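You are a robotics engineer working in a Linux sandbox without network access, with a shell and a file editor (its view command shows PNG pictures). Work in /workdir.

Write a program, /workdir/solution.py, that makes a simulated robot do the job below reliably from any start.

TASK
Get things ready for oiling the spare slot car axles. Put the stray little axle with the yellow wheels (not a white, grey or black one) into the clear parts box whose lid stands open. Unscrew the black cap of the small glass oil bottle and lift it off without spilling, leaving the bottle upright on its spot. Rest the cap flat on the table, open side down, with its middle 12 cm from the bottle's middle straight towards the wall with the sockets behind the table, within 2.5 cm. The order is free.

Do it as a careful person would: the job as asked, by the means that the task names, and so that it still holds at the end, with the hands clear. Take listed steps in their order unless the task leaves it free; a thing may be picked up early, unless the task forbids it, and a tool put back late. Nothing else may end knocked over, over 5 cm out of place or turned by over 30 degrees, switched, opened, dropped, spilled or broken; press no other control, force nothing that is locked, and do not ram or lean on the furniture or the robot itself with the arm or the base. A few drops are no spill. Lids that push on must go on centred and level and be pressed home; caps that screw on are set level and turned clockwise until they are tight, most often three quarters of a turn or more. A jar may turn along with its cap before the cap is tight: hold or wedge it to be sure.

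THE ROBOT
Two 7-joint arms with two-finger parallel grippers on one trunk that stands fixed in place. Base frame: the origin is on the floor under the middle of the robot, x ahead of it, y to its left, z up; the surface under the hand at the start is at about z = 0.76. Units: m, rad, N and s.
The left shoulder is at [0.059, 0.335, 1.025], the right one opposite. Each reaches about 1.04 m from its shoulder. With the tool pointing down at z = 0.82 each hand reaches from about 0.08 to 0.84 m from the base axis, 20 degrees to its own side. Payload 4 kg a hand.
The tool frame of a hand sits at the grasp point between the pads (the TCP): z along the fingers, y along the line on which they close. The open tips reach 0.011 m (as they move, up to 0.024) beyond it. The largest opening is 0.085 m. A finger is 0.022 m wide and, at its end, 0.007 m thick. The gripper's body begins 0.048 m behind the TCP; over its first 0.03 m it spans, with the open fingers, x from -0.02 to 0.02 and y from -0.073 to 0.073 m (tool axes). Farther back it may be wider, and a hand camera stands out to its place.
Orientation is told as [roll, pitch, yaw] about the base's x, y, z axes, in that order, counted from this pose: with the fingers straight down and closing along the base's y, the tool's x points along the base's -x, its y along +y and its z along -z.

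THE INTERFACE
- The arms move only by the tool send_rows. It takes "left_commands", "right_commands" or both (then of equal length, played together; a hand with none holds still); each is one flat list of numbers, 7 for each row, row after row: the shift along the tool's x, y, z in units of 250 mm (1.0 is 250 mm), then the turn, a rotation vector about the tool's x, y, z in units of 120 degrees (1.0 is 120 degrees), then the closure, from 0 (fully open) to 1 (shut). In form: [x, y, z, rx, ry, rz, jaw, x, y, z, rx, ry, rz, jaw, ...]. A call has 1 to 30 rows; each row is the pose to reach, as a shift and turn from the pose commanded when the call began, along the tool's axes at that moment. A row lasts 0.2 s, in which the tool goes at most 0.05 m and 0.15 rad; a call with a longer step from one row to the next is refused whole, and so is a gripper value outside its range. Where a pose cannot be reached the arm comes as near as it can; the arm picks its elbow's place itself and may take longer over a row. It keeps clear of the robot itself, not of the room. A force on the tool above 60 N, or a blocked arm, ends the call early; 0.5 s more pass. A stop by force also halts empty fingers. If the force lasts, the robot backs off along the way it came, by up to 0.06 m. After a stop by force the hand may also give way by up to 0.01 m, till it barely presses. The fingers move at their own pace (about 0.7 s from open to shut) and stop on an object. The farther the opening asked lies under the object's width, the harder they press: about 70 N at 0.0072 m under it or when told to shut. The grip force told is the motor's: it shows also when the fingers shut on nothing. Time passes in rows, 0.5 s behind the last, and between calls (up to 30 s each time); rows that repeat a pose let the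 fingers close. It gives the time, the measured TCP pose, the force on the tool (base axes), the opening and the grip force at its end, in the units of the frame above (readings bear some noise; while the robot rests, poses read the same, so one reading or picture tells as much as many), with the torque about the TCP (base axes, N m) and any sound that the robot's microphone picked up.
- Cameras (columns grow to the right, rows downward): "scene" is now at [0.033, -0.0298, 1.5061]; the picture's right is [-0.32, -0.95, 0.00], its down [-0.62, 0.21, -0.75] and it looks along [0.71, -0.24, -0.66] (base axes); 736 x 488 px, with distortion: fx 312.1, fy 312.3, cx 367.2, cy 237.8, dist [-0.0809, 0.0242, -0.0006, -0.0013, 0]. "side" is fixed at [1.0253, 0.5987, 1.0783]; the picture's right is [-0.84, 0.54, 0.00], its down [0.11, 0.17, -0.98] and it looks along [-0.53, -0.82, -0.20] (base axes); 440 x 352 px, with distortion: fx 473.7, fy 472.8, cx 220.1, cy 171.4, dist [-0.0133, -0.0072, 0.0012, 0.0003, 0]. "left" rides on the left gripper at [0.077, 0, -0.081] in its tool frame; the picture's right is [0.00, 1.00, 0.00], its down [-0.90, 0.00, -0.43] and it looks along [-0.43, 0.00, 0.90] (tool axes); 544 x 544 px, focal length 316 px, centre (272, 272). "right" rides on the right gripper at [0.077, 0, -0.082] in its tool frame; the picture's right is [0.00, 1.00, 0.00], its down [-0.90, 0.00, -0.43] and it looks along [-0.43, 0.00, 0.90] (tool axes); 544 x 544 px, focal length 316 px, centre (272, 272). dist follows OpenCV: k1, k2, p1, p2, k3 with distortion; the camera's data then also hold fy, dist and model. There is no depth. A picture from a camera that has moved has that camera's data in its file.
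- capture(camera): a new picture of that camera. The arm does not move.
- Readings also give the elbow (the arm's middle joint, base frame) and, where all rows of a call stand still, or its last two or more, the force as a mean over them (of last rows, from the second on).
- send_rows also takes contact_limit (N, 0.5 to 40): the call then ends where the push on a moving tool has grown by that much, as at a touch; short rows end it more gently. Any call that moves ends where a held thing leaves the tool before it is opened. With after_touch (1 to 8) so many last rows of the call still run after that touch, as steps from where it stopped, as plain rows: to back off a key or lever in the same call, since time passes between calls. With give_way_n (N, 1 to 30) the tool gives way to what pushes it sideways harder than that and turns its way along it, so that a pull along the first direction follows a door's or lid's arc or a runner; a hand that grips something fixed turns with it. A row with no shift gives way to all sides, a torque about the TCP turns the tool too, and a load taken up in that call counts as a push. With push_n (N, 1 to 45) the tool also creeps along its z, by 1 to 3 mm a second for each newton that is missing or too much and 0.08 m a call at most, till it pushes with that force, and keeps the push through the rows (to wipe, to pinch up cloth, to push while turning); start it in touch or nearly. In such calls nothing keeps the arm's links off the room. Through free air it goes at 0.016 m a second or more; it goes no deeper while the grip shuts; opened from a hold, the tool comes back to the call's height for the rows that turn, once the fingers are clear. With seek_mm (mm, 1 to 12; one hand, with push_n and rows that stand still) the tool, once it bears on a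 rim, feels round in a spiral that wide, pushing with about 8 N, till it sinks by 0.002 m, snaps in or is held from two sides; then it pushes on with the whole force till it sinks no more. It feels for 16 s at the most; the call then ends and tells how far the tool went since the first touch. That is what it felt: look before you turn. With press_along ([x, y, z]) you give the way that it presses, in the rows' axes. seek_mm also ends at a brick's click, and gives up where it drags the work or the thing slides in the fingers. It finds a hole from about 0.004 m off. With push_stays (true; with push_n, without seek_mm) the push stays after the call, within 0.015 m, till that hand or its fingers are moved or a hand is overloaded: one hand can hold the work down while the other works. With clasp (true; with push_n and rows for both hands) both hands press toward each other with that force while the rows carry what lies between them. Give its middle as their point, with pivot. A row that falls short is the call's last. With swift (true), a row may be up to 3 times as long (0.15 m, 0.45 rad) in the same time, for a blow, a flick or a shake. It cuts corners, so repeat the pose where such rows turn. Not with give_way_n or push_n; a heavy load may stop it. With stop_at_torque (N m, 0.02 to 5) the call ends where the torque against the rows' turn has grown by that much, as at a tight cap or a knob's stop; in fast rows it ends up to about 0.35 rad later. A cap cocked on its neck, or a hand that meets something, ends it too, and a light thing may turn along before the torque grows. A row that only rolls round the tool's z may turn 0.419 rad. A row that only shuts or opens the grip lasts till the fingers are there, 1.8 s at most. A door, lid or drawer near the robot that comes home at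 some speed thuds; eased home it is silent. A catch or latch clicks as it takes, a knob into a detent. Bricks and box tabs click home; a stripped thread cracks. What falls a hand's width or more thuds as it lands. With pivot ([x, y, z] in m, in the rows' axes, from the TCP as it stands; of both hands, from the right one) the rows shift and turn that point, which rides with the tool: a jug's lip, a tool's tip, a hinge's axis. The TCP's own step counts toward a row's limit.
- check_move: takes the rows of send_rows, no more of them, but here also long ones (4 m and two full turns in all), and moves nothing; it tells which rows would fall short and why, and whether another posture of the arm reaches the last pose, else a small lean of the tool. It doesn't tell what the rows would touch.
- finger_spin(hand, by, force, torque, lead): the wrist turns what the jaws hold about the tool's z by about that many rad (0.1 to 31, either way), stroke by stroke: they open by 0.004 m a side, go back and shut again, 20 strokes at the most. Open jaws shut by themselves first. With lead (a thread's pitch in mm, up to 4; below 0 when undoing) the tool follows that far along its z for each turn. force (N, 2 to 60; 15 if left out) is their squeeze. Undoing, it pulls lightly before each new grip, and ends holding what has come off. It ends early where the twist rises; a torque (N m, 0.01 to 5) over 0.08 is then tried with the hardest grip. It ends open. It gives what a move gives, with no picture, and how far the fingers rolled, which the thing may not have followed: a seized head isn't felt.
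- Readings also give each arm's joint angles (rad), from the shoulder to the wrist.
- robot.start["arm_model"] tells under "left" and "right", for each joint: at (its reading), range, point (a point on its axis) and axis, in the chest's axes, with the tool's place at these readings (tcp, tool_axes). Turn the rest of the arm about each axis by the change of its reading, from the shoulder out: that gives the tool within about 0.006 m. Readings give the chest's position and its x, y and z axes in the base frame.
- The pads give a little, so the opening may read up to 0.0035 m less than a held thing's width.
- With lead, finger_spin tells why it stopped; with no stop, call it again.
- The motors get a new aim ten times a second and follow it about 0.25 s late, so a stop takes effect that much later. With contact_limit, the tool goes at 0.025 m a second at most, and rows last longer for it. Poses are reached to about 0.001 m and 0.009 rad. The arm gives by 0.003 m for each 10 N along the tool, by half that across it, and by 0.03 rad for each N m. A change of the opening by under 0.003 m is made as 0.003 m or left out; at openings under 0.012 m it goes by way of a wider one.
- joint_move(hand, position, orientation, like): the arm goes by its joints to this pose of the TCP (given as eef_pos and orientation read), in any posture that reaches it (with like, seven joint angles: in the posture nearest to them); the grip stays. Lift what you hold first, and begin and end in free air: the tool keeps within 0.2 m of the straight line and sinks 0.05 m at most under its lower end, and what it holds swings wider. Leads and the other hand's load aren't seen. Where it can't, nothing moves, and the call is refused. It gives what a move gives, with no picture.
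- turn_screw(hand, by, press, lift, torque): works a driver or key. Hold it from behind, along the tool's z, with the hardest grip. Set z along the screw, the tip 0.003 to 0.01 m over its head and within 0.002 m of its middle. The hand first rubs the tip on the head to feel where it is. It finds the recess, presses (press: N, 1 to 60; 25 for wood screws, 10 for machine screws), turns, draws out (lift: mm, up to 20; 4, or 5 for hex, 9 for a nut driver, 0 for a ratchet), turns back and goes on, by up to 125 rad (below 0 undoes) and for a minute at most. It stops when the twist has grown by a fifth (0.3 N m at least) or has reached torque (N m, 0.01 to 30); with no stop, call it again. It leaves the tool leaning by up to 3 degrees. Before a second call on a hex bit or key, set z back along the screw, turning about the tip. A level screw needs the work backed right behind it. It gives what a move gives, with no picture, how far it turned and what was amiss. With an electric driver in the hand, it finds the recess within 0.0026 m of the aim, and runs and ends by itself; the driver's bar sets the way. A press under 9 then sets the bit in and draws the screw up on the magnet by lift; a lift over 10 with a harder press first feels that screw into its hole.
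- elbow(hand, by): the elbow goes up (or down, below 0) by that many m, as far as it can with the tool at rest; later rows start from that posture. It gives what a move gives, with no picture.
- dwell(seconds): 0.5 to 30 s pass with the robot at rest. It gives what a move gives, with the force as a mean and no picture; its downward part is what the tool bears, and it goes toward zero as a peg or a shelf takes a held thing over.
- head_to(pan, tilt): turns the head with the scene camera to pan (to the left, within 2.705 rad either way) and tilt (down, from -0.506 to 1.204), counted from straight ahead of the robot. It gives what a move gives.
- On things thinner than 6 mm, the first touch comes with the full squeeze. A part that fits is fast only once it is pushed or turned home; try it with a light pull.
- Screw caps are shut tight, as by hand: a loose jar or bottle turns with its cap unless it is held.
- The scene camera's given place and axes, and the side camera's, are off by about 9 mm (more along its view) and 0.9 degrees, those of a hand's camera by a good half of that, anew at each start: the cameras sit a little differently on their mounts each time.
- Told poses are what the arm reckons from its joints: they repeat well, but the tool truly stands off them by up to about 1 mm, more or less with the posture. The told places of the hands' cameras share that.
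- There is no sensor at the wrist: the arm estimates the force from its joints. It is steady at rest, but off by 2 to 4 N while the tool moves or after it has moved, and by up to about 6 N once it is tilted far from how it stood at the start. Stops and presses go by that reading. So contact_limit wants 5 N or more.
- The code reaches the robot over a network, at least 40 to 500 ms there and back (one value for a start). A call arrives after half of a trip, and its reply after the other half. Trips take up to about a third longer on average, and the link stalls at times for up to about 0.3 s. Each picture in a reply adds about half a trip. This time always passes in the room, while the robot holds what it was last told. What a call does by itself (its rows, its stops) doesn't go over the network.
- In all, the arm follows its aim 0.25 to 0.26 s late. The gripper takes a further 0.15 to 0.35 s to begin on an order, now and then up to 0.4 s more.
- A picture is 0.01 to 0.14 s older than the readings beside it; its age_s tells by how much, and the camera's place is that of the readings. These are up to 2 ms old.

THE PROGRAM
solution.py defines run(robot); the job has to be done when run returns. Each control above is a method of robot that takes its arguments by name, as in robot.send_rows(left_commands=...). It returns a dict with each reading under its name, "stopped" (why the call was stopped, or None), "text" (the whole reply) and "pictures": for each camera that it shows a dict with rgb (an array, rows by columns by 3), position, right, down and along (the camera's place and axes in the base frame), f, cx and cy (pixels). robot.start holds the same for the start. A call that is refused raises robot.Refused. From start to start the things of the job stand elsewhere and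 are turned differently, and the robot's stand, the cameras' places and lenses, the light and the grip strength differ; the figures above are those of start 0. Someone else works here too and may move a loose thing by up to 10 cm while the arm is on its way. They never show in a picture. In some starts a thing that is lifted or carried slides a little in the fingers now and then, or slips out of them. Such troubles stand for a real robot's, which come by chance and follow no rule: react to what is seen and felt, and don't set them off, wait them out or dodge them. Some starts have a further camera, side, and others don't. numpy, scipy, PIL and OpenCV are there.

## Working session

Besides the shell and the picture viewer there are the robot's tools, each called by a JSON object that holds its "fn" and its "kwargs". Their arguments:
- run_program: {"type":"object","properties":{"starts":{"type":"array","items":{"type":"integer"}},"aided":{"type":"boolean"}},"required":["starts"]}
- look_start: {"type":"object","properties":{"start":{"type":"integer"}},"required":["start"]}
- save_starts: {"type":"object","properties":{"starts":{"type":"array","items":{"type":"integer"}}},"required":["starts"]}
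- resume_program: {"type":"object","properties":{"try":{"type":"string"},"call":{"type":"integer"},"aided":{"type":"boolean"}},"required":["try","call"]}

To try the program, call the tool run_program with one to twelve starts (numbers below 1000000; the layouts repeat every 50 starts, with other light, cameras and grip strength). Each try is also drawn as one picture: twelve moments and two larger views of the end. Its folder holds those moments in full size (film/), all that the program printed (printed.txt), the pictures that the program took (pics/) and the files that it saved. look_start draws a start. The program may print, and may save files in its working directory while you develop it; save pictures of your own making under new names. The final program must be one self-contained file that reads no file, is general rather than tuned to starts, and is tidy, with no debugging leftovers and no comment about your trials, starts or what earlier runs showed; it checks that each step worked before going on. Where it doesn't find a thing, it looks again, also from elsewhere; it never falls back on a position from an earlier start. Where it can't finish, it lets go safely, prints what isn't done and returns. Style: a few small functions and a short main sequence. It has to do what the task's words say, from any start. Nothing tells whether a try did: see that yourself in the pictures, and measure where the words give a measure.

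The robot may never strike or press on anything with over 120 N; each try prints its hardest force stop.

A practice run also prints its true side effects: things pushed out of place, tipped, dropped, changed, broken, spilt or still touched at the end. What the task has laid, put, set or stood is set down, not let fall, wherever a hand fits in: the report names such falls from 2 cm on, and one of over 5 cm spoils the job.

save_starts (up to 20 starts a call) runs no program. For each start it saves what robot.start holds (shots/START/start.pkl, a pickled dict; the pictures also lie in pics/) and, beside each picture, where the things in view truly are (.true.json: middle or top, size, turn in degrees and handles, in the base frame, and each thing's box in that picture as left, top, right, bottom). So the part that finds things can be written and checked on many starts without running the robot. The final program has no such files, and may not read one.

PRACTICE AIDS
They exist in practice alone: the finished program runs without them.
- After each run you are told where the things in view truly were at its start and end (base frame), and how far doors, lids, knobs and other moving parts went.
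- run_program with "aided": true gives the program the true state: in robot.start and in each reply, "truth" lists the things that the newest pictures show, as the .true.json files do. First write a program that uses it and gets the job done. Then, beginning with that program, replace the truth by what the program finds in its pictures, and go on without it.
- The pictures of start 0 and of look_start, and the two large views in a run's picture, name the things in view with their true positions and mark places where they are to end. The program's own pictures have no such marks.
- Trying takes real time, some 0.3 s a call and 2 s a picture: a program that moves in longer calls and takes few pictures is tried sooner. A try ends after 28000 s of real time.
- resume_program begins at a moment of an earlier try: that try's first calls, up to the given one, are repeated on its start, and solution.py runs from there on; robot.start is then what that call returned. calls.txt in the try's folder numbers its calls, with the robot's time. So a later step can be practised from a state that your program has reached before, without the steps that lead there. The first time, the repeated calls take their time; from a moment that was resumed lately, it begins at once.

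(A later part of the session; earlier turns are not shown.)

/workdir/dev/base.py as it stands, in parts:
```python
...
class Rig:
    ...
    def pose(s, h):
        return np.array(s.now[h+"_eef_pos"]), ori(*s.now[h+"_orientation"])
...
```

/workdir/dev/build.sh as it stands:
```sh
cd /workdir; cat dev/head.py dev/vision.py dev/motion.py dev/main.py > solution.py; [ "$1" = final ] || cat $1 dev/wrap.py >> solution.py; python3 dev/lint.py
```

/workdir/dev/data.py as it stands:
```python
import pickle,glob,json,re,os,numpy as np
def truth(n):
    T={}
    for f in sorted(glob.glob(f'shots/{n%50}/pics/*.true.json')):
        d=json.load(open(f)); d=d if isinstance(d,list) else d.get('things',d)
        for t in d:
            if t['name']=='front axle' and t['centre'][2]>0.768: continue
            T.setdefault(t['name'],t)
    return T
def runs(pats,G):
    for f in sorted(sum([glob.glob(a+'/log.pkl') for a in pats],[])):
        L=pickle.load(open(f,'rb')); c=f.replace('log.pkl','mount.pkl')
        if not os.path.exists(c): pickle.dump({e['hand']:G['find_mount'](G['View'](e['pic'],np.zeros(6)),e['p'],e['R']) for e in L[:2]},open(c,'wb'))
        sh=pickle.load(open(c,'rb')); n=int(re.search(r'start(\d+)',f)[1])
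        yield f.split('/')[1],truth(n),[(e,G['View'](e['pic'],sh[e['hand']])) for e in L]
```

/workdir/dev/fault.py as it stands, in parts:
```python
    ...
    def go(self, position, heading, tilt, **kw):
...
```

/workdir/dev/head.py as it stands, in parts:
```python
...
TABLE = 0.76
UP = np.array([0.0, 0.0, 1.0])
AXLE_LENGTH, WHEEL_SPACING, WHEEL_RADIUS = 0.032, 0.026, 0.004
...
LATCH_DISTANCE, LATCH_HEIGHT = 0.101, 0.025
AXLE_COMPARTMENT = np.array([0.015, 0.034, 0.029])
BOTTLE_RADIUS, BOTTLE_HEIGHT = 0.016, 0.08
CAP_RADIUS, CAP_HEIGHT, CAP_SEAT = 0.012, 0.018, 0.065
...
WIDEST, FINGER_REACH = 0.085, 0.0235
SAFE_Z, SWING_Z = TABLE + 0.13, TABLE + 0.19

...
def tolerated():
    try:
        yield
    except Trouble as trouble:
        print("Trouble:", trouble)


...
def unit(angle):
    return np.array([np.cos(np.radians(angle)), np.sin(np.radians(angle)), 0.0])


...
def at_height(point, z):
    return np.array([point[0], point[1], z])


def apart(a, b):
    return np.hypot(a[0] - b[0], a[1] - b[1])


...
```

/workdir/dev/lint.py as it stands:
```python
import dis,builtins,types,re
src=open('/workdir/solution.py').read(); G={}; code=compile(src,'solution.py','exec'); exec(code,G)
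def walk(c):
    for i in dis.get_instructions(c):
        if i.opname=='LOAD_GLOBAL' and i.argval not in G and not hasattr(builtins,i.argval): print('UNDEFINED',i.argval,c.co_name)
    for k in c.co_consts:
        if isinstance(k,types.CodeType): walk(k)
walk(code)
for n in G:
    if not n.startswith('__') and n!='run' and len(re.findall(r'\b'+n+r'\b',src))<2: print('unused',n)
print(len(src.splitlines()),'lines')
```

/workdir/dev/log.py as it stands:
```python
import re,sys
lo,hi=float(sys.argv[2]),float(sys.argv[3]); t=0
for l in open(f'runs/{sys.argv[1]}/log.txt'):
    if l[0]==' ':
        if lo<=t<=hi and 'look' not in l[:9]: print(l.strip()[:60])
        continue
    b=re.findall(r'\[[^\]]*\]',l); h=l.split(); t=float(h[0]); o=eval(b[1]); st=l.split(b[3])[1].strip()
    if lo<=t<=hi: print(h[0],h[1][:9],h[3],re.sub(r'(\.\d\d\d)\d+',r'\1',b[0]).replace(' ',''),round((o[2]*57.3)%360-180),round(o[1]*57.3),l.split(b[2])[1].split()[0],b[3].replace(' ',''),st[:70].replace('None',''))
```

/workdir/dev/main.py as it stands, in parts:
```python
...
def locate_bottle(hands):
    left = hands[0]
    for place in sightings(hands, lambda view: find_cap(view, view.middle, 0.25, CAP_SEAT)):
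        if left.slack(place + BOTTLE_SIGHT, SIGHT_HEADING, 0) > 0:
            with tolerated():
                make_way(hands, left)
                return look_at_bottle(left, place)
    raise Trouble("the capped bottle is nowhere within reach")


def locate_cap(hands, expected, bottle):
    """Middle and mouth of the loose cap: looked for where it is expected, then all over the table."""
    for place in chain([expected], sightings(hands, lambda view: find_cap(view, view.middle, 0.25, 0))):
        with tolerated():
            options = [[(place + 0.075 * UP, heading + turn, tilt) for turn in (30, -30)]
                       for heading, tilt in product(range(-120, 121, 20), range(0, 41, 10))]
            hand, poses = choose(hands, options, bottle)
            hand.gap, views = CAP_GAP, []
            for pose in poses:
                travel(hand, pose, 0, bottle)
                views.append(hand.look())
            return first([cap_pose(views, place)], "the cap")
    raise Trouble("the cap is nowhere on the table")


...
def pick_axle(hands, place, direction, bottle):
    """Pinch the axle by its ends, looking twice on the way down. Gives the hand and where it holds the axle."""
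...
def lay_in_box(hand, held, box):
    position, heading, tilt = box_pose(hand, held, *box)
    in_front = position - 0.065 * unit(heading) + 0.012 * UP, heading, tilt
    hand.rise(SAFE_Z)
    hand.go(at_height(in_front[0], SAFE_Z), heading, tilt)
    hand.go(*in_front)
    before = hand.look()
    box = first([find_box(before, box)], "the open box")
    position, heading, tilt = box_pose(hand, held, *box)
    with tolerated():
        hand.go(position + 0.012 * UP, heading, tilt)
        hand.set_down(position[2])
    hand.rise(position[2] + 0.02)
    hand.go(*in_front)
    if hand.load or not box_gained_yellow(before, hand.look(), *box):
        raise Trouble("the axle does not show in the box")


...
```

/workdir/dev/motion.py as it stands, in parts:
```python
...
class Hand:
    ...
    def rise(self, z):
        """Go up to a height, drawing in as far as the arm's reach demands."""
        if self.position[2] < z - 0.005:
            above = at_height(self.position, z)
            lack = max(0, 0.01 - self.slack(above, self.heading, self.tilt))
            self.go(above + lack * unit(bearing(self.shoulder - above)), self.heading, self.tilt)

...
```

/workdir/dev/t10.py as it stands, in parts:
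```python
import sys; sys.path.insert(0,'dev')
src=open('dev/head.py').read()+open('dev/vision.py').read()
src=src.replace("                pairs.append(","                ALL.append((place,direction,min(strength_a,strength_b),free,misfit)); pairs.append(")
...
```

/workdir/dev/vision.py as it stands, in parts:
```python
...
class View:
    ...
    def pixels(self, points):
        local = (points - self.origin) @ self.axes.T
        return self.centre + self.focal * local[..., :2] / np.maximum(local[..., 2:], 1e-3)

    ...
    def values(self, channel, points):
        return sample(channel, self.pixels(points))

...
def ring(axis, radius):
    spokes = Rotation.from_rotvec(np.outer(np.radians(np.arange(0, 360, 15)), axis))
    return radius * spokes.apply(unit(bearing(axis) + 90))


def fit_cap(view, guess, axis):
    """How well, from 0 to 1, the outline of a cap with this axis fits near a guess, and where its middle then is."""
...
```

View /workdir/dev/m.png

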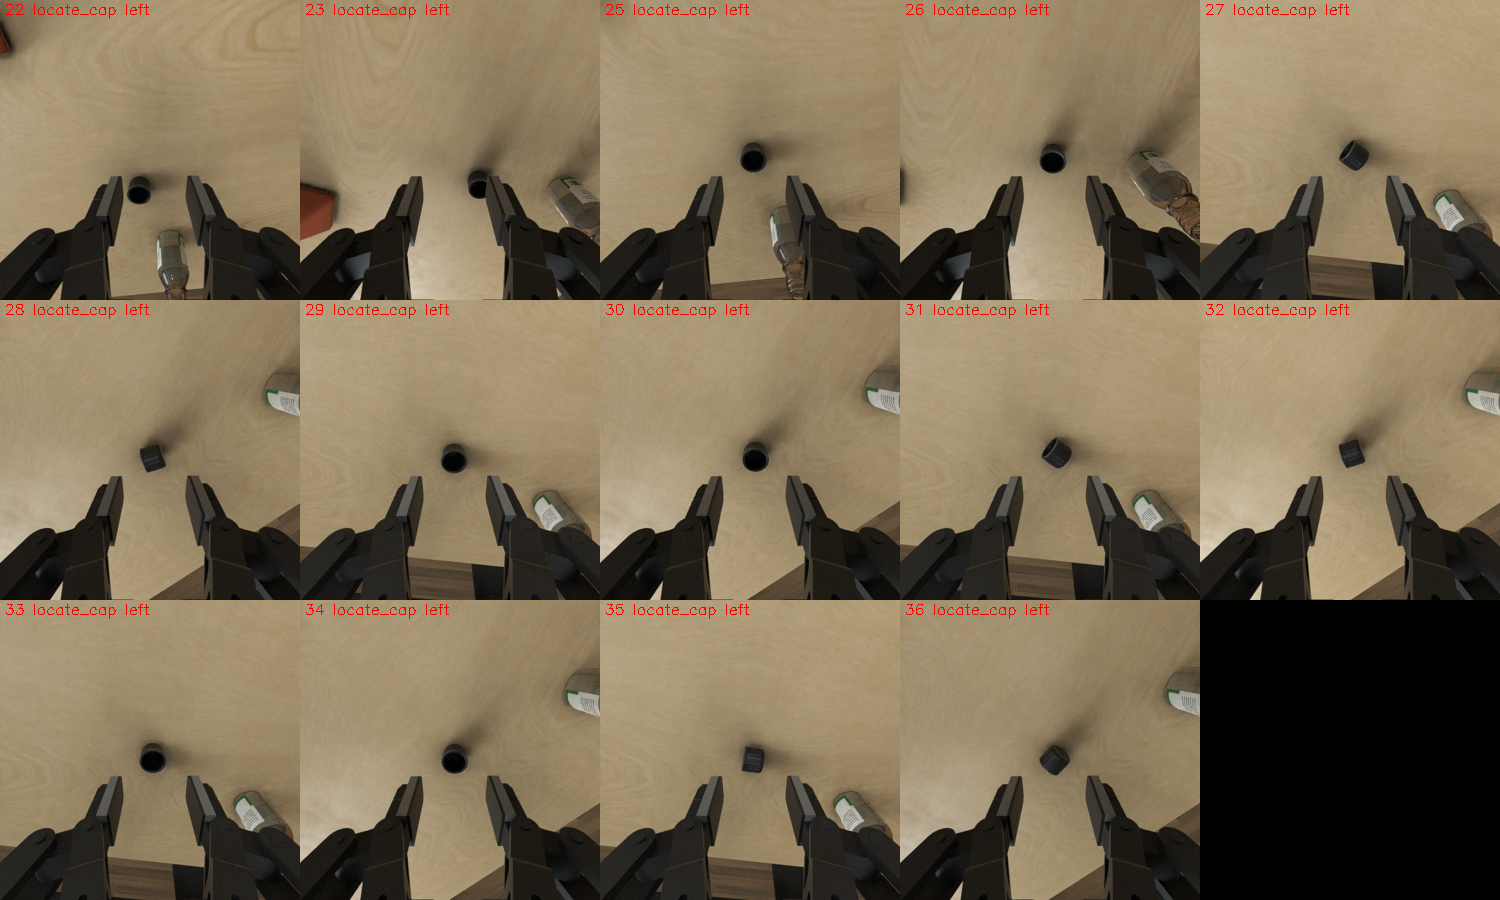

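```bash
cd /workdir && cat > dev/t11.py <<'E'
import sys; sys.path.insert(0,'dev')
exec(open('dev/head.py').read()+open('dev/vision.py').read())
from data import *
ims=[];S=[]
for name,T,L in runs(sys.argv[1:],globals()):
    C=[(i,e,v) for i,(e,v) in enumerate(L) if e['tag']=='locate_cap']
    for (i,e,v),(j,e2,v2) in zip(C[::2],C[1::2]):
        place=at_height(e['p'],TABLE); views=[v,v2]
        lid=[t for t in e['truth'] if t['name']=='lid']
        poses=[]
        for axis, height in [(UP, CAP_HEIGHT / 2), *((unit(a), CAP_RADIUS) for a in range(0, 180, 12))]:
            matches, middles = zip(*(fit_cap(view, place + height * UP, axis) for view in views))
            poses.append((np.mean(matches), np.mean(middles, axis=0), axis))
        match, middle, axis = max(poses, key=lambda pose: pose[0])
        view, end = max(product(views, (axis, -axis)), key=lambda sight: (sight[0].origin - middle) @ sight[1])
        face = view.values(view.light, middle + end * CAP_HEIGHT / 2 + ring(axis, 0.005))
        top = view.values(view.light, middle + CAP_RADIUS*UP + ring(UP, 0.004))
        print(name[4:],i,'z',lid and lid[0]['centre'][2],'err',lid and round(apart(middle,lid[0]['centre'])*1000,1),'up %.2f lie %.2f'%(poses[0][0],max(p[0] for p in poses[1:])),'face %.2f top %.2f'%(np.median(face),np.median(top)),'cos %.2f'%((view.origin-middle)@end/np.linalg.norm(view.origin-middle)))
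        if axis[2]==0 and match>.7:
            u=view.pixels(middle); pic=(e if view is v else e2)['pic']['rgb']
            im=cv2.resize(cv2.getRectSubPix(pic,(80,80),(float(u[0]),float(u[1])))[...,::-1],(200,200)); im=(255*(im/255)**.6).astype(np.uint8)
            cv2.putText(im,f'{name[9:]} {i} {np.median(face):.2f}',(4,14),0,.5,(0,0,255),1); ims.append(im)
while len(ims)%8: ims.append(ims[0]*0)
if ims: cv2.imwrite('dev/m.png',np.vstack([np.hstack(ims[i:i+8]) for i in range(0,len(ims),8)]))
E
python3 dev/t11.py 'runs/022*' 'runs/023*'
```

```text
start23 26 z 0.772 err 69.8 up 0.03 lie 0.03 face 0.91 top 0.89 cos 0.23
start23 29 z 0.772 err 0.8 up 0.74 lie 0.93 face 0.14 top 0.24 cos 0.27
start23 31 z 0.769 err 1.2 up 0.89 lie 0.81 face 0.28 top 0.28 cos 0.90
start25 31 z 0.769 err 129.2 up 0.03 lie 0.03 face 0.87 top 0.87 cos 0.92
start25 34 z 0.769 err 1.6 up 0.87 lie 0.79 face 0.05 top 0.05 cos 0.88
start25 39 z 0.772 err 0.4 up 0.77 lie 0.88 face 0.46 top 0.24 cos 0.31
start25 41 z 0.769 err 6.2 up 0.35 lie 0.39 face 0.39 top 0.34 cos 0.25
start25 46 z 0.769 err 0.9 up 0.89 lie 0.78 face 0.24 top 0.24 cos 0.97
start25 48 z 0.769 err 1.0 up 0.89 lie 0.79 face 0.23 top 0.23 cos 0.93
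start27 30 z 0.769 err 116.0 up 0.04 lie 0.04 face 0.93 top 0.97 cos 0.39
start27 33 z 0.769 err 1.3 up 0.92 lie 0.82 face 0.27 top 0.26 cos 0.89
start27 35 z 0.769 err 1.2 up 0.90 lie 0.82 face 0.29 top 0.29 cos 0.90
start29 28 z 0.769 err 70.3 up 0.05 lie 0.06 face 0.92 top 0.90 cos 0.30
start29 31 z 0.769 err 0.7 up 0.90 lie 0.81 face 0.06 top 0.06 cos 0.89
start29 33 z 0.772 err 2.3 up 0.71 lie 0.74 face 0.24 top 0.24 cos 0.32
start29 35 z 0.772 err 1.2 up 0.73 lie 0.82 face 0.21 top 0.25 cos 0.32
start29 37 z 0.772 err 2.0 up 0.71 lie 0.76 face 0.23 top 0.24 cos 0.32
start29 39 z 0.772 err 1.8 up 0.70 lie 0.73 face 0.25 top 0.24 cos 0.43
start29 41 z 0.772 err 1.6 up 0.72 lie 0.77 face 0.22 top 0.25 cos 0.32
start125 21 z 0.009 err 243.0 up 0.04 lie 0.04 face 0.92 top 0.95 cos 0.25
start125 26 z 0.009 err 257.3 up 0.05 lie 0.06 face 0.93 top 0.99 cos 0.47
start125 29 z 0.009 err 274.5 up 0.03 lie 0.04 face 0.90 top 0.88 cos 0.47
start29 21 z 0.772 err 70.4 up 0.03 lie 0.04 face 0.97 top 0.95 cos 0.20
start29 24 z 0.772 err 0.6 up 0.74 lie 0.92 face 0.10 top 0.27 cos 0.37
start29 26 z 0.772 err 74.4 up 0.03 lie 0.03 face 0.99 top 0.97 cos 0.17
start29 29 z 0.772 err 0.8 up 0.73 lie 0.91 face 0.09 top 0.26 cos 0.37
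start29 31 z 0.772 err 74.1 up 0.02 lie 0.04 face 0.99 top 0.96 cos 0.20
start29 34 z 0.772 err 0.6 up 0.74 lie 0.92 face 0.10 top 0.27 cos 0.37
start29 36 z 0.772 err 77.2 up 0.02 lie 0.03 face 0.99 top 0.96 cos 0.17
start29 39 z 0.772 err 0.6 up 0.74 lie 0.92 face 0.09 top 0.27 cos 0.37
start29 41 z 0.772 err 74.4 up 0.02 lie 0.04 face 0.96 top 0.93 cos 0.26
start29 44 z 0.772 err 0.6 up 0.73 lie 0.91 face 0.08 top 0.27 cos 0.37
start29 46 z 0.772 err 75.5 up 0.04 lie 0.04 face 0.94 top 0.94 cos 0.97
start29 49 z 0.772 err 0.8 up 0.74 lie 0.91 face 0.09 top 0.27 cos 0.36
start30 22 z 0.769 err 46.9 up 0.03 lie 0.03 face 0.90 top 0.86 cos 0.41
start30 25 z 0.769 err 0.6 up 0.86 lie 0.77 face 0.06 top 0.06 cos 0.89
start30 27 z 0.772 err 0.7 up 0.74 lie 0.88 face 0.19 top 0.23 cos 0.31
start30 29 z 0.769 err 0.9 up 0.89 lie 0.79 face 0.06 top 0.06 cos 0.89
start30 31 z 0.772 err 1.1 up 0.73 lie 0.89 face 0.16 top 0.24 cos 0.31
start30 33 z 0.769 err 1.1 up 0.88 lie 0.79 face 0.06 top 0.05 cos 0.88
start30 35 z 0.772 err 0.8 up 0.70 lie 0.87 face 0.27 top 0.23 cos 0.38
start39 31 z 0.769 err 70.2 up 0.02 lie 0.03 face 0.92 top 0.92 cos 0.37
start39 34 z 0.769 err 1.2 up 0.87 lie 0.79 face 0.05 top 0.05 cos 0.90
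start39 36 z 0.772 err 0.6 up 0.76 lie 0.84 face 0.19 top 0.23 cos 0.27
start39 38 z 0.769 err 1.4 up 0.88 lie 0.80 face 0.05 top 0.06 cos 0.90
start39 40 z 0.772 err 1.2 up 0.78 lie 0.88 face 0.26 top 0.26 cos 0.44
start39 42 z 0.769 err 0.5 up 0.90 lie 0.81 face 0.26 top 0.26 cos 0.90
start39 44 z 0.769 err 0.4 up 0.89 lie 0.81 face 0.26 top 0.26 cos 0.90
```

View /workdir/dev/m.png

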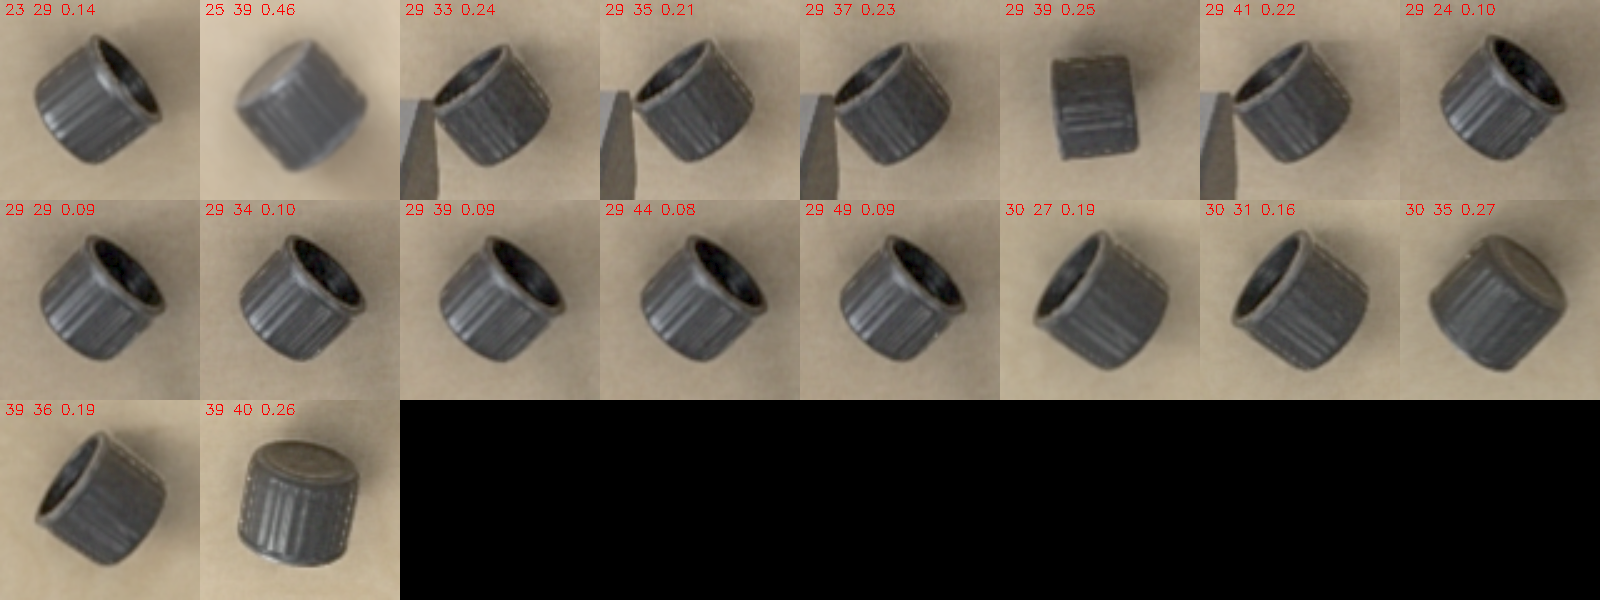

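```bash
cd /workdir && python3 dev/log.py 023_start39 235 325 | cut -c1-60 | grep  "^lid\|move_cap\|set_down\|lower_cap\|grip" | tail -24; sed -i 's/face = view.values(view.light, middle + end \* CAP_HEIGHT \/ 2 + ring(axis, 0.005))/face = np.percentile(view.values(view.light, middle + end * CAP_HEIGHT \/ 2 + ring(axis, 0.0075)),10)/' dev/t11.py; python3 dev/t11.py 'runs/022*' 'runs/023*' 'runs/018*' 'runs/017*' | awk '$8>0.6{print $1,$2,$4,$8,$10,$12}' | paste - - - 
```

```text
lid [0.606, 0.157, 0.842] -131.0 [0.024, 0.024, 0.018]
lid [0.607, 0.157, 0.861] -131.0 [0.024, 0.024, 0.018]
248.2 lower_cap l [0.657,0.157,0.878] 52 33 0.0236 [0.8,0.9,
lid [0.664, 0.165, 0.863] 115.0 [0.024, 0.024, 0.018]
252.5 lower_cap l [0.705,0.158,0.879] -61 64 0.0236 [0.3,1.1
lid [0.713, 0.144, 0.871] 14.0 [0.024, 0.024, 0.018]
254.0 lower_cap l [0.705,0.158,0.879] -61 64 0.0296 [0.3,1.1
lid [0.684, 0.209, 0.769] 63.0 [0.024, 0.024, 0.018]
260.6 lower_cap l [0.679,0.157,0.878] 20 0 0.0184 [0.0,1.0,-
263.0 set_down r [0.605,0.150,0.787] 75 74 0.0308 [0.3,1.2,-
264.6 grip r [0.605,0.150,0.787] 75 74 0.0396 [0.3,1.2,-0.2,
266.5 grip r [0.605,0.150,0.787] 75 74 0.0848 [0.3,1.2,-0.2,
309.4 move_cap l [0.673,0.227,0.782] -60 60 0.0448 [-0.8,1.5
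311.1 grip l [0.673,0.227,0.782] -60 60 0.0232 [-0.9,1.5,-1.
lid [0.684, 0.208, 0.807] 64.0 [0.024, 0.024, 0.018]
lid [0.649, 0.27, 0.8] 150.0 [0.024, 0.024, 0.018]
320.8 set_down l [0.655,0.282,0.793] 60 -30 0.0232 [0.0,1.2,
lid [0.649, 0.27, 0.772] 150.0 [0.024, 0.024, 0.018]
322.4 grip l [0.655,0.282,0.793] 60 -30 0.032 [0.0,1.2,0.4,0
lid [0.644, 0.272, 0.772] 150.0 [0.024, 0.024, 0.018]
start300 20 [] 0.92 0.81 0.26	start32 18 [] 0.87 0.79 0.25	start33 20 [] 0.92 0.81 0.25
start34 19 [] 0.88 0.80 0.25	start35 18 [] 0.89 0.79 0.25	start36 18 [] 0.87 0.80 0.27
start37 19 [] 0.90 0.79 0.25	start38 20 [] 0.87 0.75 0.24	start15 17 [] 0.86 0.78 0.27
start16 20 [] 0.90 0.77 0.24	start19 20 [] 0.89 0.77 0.25	start20 19 [] 0.89 0.80 0.26
start21 18 [] 0.88 0.81 0.26	start34 18 [] 0.90 0.81 0.23	start23 29 0.772 0.74 0.93 0.09
start23 31 0.769 0.89 0.81 0.25	start25 34 0.769 0.87 0.79 0.05	start25 39 0.772 0.77 0.88 0.45
start25 46 0.769 0.89 0.78 0.22	start25 48 0.769 0.89 0.79 0.22	start27 33 0.769 0.92 0.82 0.24
start27 35 0.769 0.90 0.82 0.25	start29 31 0.769 0.90 0.81 0.06	start29 33 0.772 0.71 0.74 0.16
start29 35 0.772 0.73 0.82 0.13	start29 37 0.772 0.71 0.76 0.12	start29 39 0.772 0.70 0.73 0.20
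start29 41 0.772 0.72 0.77 0.12	start29 24 0.772 0.74 0.92 0.07	start29 29 0.772 0.73 0.91 0.08
start29 34 0.772 0.74 0.92 0.07	start29 39 0.772 0.74 0.92 0.07	start29 44 0.772 0.73 0.91 0.07
start29 49 0.772 0.74 0.91 0.07	start30 25 0.769 0.86 0.77 0.05	start30 27 0.772 0.74 0.88 0.11
start30 29 0.769 0.89 0.79 0.05	start30 31 0.772 0.73 0.89 0.11	start30 33 0.769 0.88 0.79 0.05
start30 35 0.772 0.70 0.87 0.24	start39 34 0.769 0.87 0.79 0.05	start39 36 0.772 0.76 0.84 0.12
start39 38 0.769 0.88 0.80 0.05	start39 40 0.772 0.78 0.88 0.23	start39 42 0.769 0.90 0.81 0.24
start39 44 0.769 0.89 0.81 0.25		
```

```bash
cd /workdir && python3 - <<'E'
def sub(f,a,b):
    s=open(f).read(); assert s.count(a)==1,(f,a,s.count(a)); open(f,'w').write(s.replace(a,b))
sub('dev/vision.py','''ring(axis, 0.005))
    return (middle, end if np.median(face) < 0.15 else -end)''','''ring(axis, 0.0075))
    return (middle, end if np.percentile(face, 10) < 0.15 else -end)''')
sub('dev/head.py','SAFE_Z, SWING_Z = TABLE + 0.13, TABLE + 0.19','CARRY_Z, SAFE_Z, SWING_Z = TABLE + 0.118, TABLE + 0.13, TABLE + 0.19')
sub('dev/main.py','''    hand.rise(SAFE_Z)
    hand.go(at_height(in_front[0], SAFE_Z), heading, tilt)
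''','''    hand.rise(CARRY_Z)
    hand.go(at_height(in_front[0], CARRY_Z), heading, tilt)
''')
sub('dev/main.py','''        with tolerated():
            return pick_axle(hands, place, direction, bottle)
''','''        if apart(place, bottle) > BOTTLE_RADIUS + WHEEL_RADIUS:
            with tolerated():
                return pick_axle(hands, place, direction, bottle)
''')
E
sh dev/build.sh
```

```text
unused time
794 lines
```

{"fn": "run_program", "kwargs": {"starts": [1039]}}

```text
start 1039: the program ran to its end; ended at 193 s after 77 calls; force stops 0; side effects: none; picture: runs/024_start1039/film.png
truly, at the start (base frame, m): front axle middle [0.716, -0.005, 0.764], turned 179.0 degrees; parts box middle [0.879, -0.003, 0.77], turned -90.0 degrees; axle oil bottle middle [0.59, 0.08, 0.8], turned -90.0 degrees; lid middle [0.59, 0.08, 0.834], turned -90.0 degrees; work table front strip top [0.625, 0.0, 0.76], turned -90.0 degrees; scorched armature middle [0.849, -0.268, 0.768], turned -98.0 degrees; split tyre middle [0.855, -0.235, 0.767], turned -90.0 degrees
truly, at the end (base frame, m): front axle middle [0.893, 0.036, 0.78], turned 88.0 degrees; parts box middle [0.879, -0.003, 0.77], turned -90.0 degrees; axle oil bottle middle [0.59, 0.08, 0.8], turned -90.0 degrees; lid middle [0.711, 0.081, 0.769], turned 56.0 degrees; work table front strip top [0.625, 0.0, 0.76], turned -90.0 degrees; slot car middle [0.83, 0.505, 0.778], turned 90.0 degrees; parts brush middle [0.83, -0.51, 0.768], turned -82.0 degrees; slot car middle [0.875, 0.495, 0.778], turned 90.0 degrees; pit board middle [0.875, 0.5, 0.764], turned -90.0 degrees; pliers middle [0.892, -0.5, 0.768], turned -96.0 degrees; sponge middle [0.85, -0.69, 0.776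]; slot car middle [0.92, 0.508, 0.777], turned 90.0 degrees; throttle plunger middle [0.872, 0.27, 0.81], slid to -0.0 (shut 0.0, open 0.013); rear wheelset middle [0.888, -0.305, 0.769], turned -115.0 degrees; speed controller middle [0.88, 0.27, 0.779], turned -90.0 degrees; parts tray middle [0.875, -0.27, 0.767], turned -90.0 degrees
truly, parts that move: throttle plunger slides from 0 (shut) to 13 (open) mm: -0 at the start, -0 to -0 on the way, -0 at the end
Done: axle in the box
Done: bottle open and upright on its spot
Done: cap at rest behind the bottle
```

```bash
cd /workdir && python3 - <<'E'
import pickle,cv2,numpy as np
ims=[]
for r in ('024_start1039','018_start21','018_start15'):
    L=[e for e in pickle.load(open(f'runs/{r}/log.pkl','rb')) if e['tag']=='lay_in_box']
    col=[]
    for e in L[-2:]:
        P=e['pic']; A=np.array([P['right'],P['down'],P['along']]); b={'024_start1039':[.879,-.003,.78],'018_start21':[.879,-.003,.78],'018_start15':[.779,-.053,.78]}[r]
        l=A@(np.array(b)-P['position']); u=272+316*l[:2]/l[2]
        col.append(cv2.resize(cv2.getRectSubPix(P['rgb'],(300,170),(float(u[0]),float(u[1])))[...,::-1],None,fx=2.6,fy=2.6,interpolation=cv2.INTER_CUBIC))
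    ims.append(np.hstack(col))
cv2.imwrite('dev/m.png',np.vstack(ims))
E
python3 dev/log.py 024_start1039 40 90 | cut -c1-130 | grep "pick\|lay\|set_down\|grip"
```

```text
52.1 pick_axle r [0.718,-0.007,0.888] 89 20 0.0464 [0.2,1.2,-0.5,0.5,0.1,1.4,1.1] 
54.1 pick_axle r [0.715,-0.009,0.822] 89 20 0.0464 [0.2,1.2,-0.5,0.7,0.1,1.2,1.2] 
57.2 pick_axle r [0.716,-0.008,0.785] 90 20 0.0464 [0.2,1.2,-0.5,0.7,0.1,1.1,1.2] 
58.9 grip r [0.716,-0.008,0.785] 90 20 0.032 [0.2,1.2,-0.5,0.7,0.1,1.1,1.2] 
64.5 lay_in_bo r [0.823,0.033,0.877] 0 45 0.032 [0.8,1.1,0.5,0.9,-0.0,0.5,-0.7] 
65.9 lay_in_bo r [0.823,0.033,0.820] 0 45 0.032 [0.8,1.2,0.6,1.0,-0.0,0.4,-0.7] 
68.0 lay_in_bo r [0.882,0.035,0.818] 1 45 0.032 [0.7,1.3,0.5,0.6,-0.1,0.6,-0.7] 
69.8 set_down r [0.882,0.036,0.809] 1 45 0.032 [0.7,1.3,0.5,0.6,-0.1,0.6,-0.7] 
71.3 grip r [0.883,0.036,0.809] 1 45 0.0408 [0.7,1.3,0.5,0.6,-0.1,0.6,-0.7] 
74.7 lay_in_bo r [0.823,0.032,0.820] 0 45 0.0408 [0.8,1.2,0.6,1.0,-0.0,0.4,-0.7] 
```

View /workdir/dev/m.png

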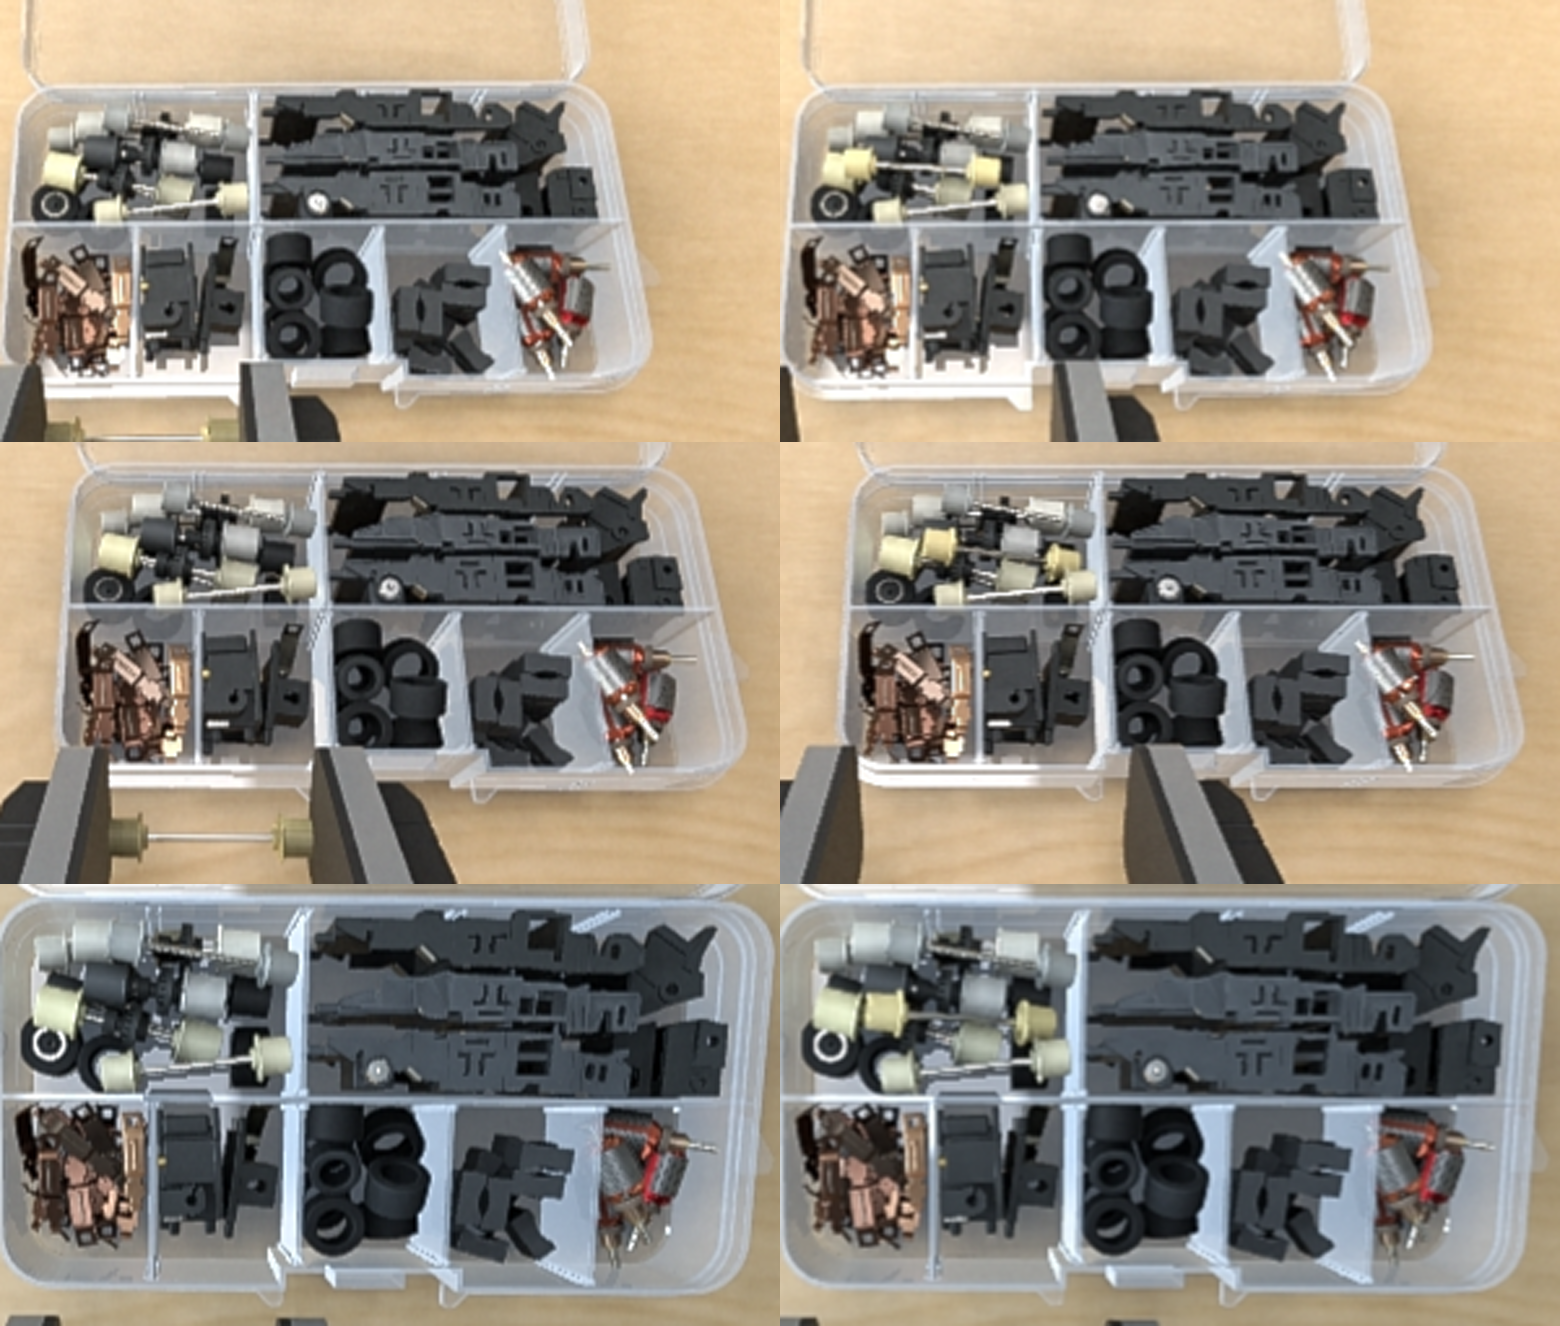

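```bash
cd /workdir && sed -i 's/np.array(\[0.015, 0.034, 0.029\])/np.array([0.015, 0.032, 0.029])/' dev/head.py && sh dev/build.sh
```

```text
unused time
794 lines
```

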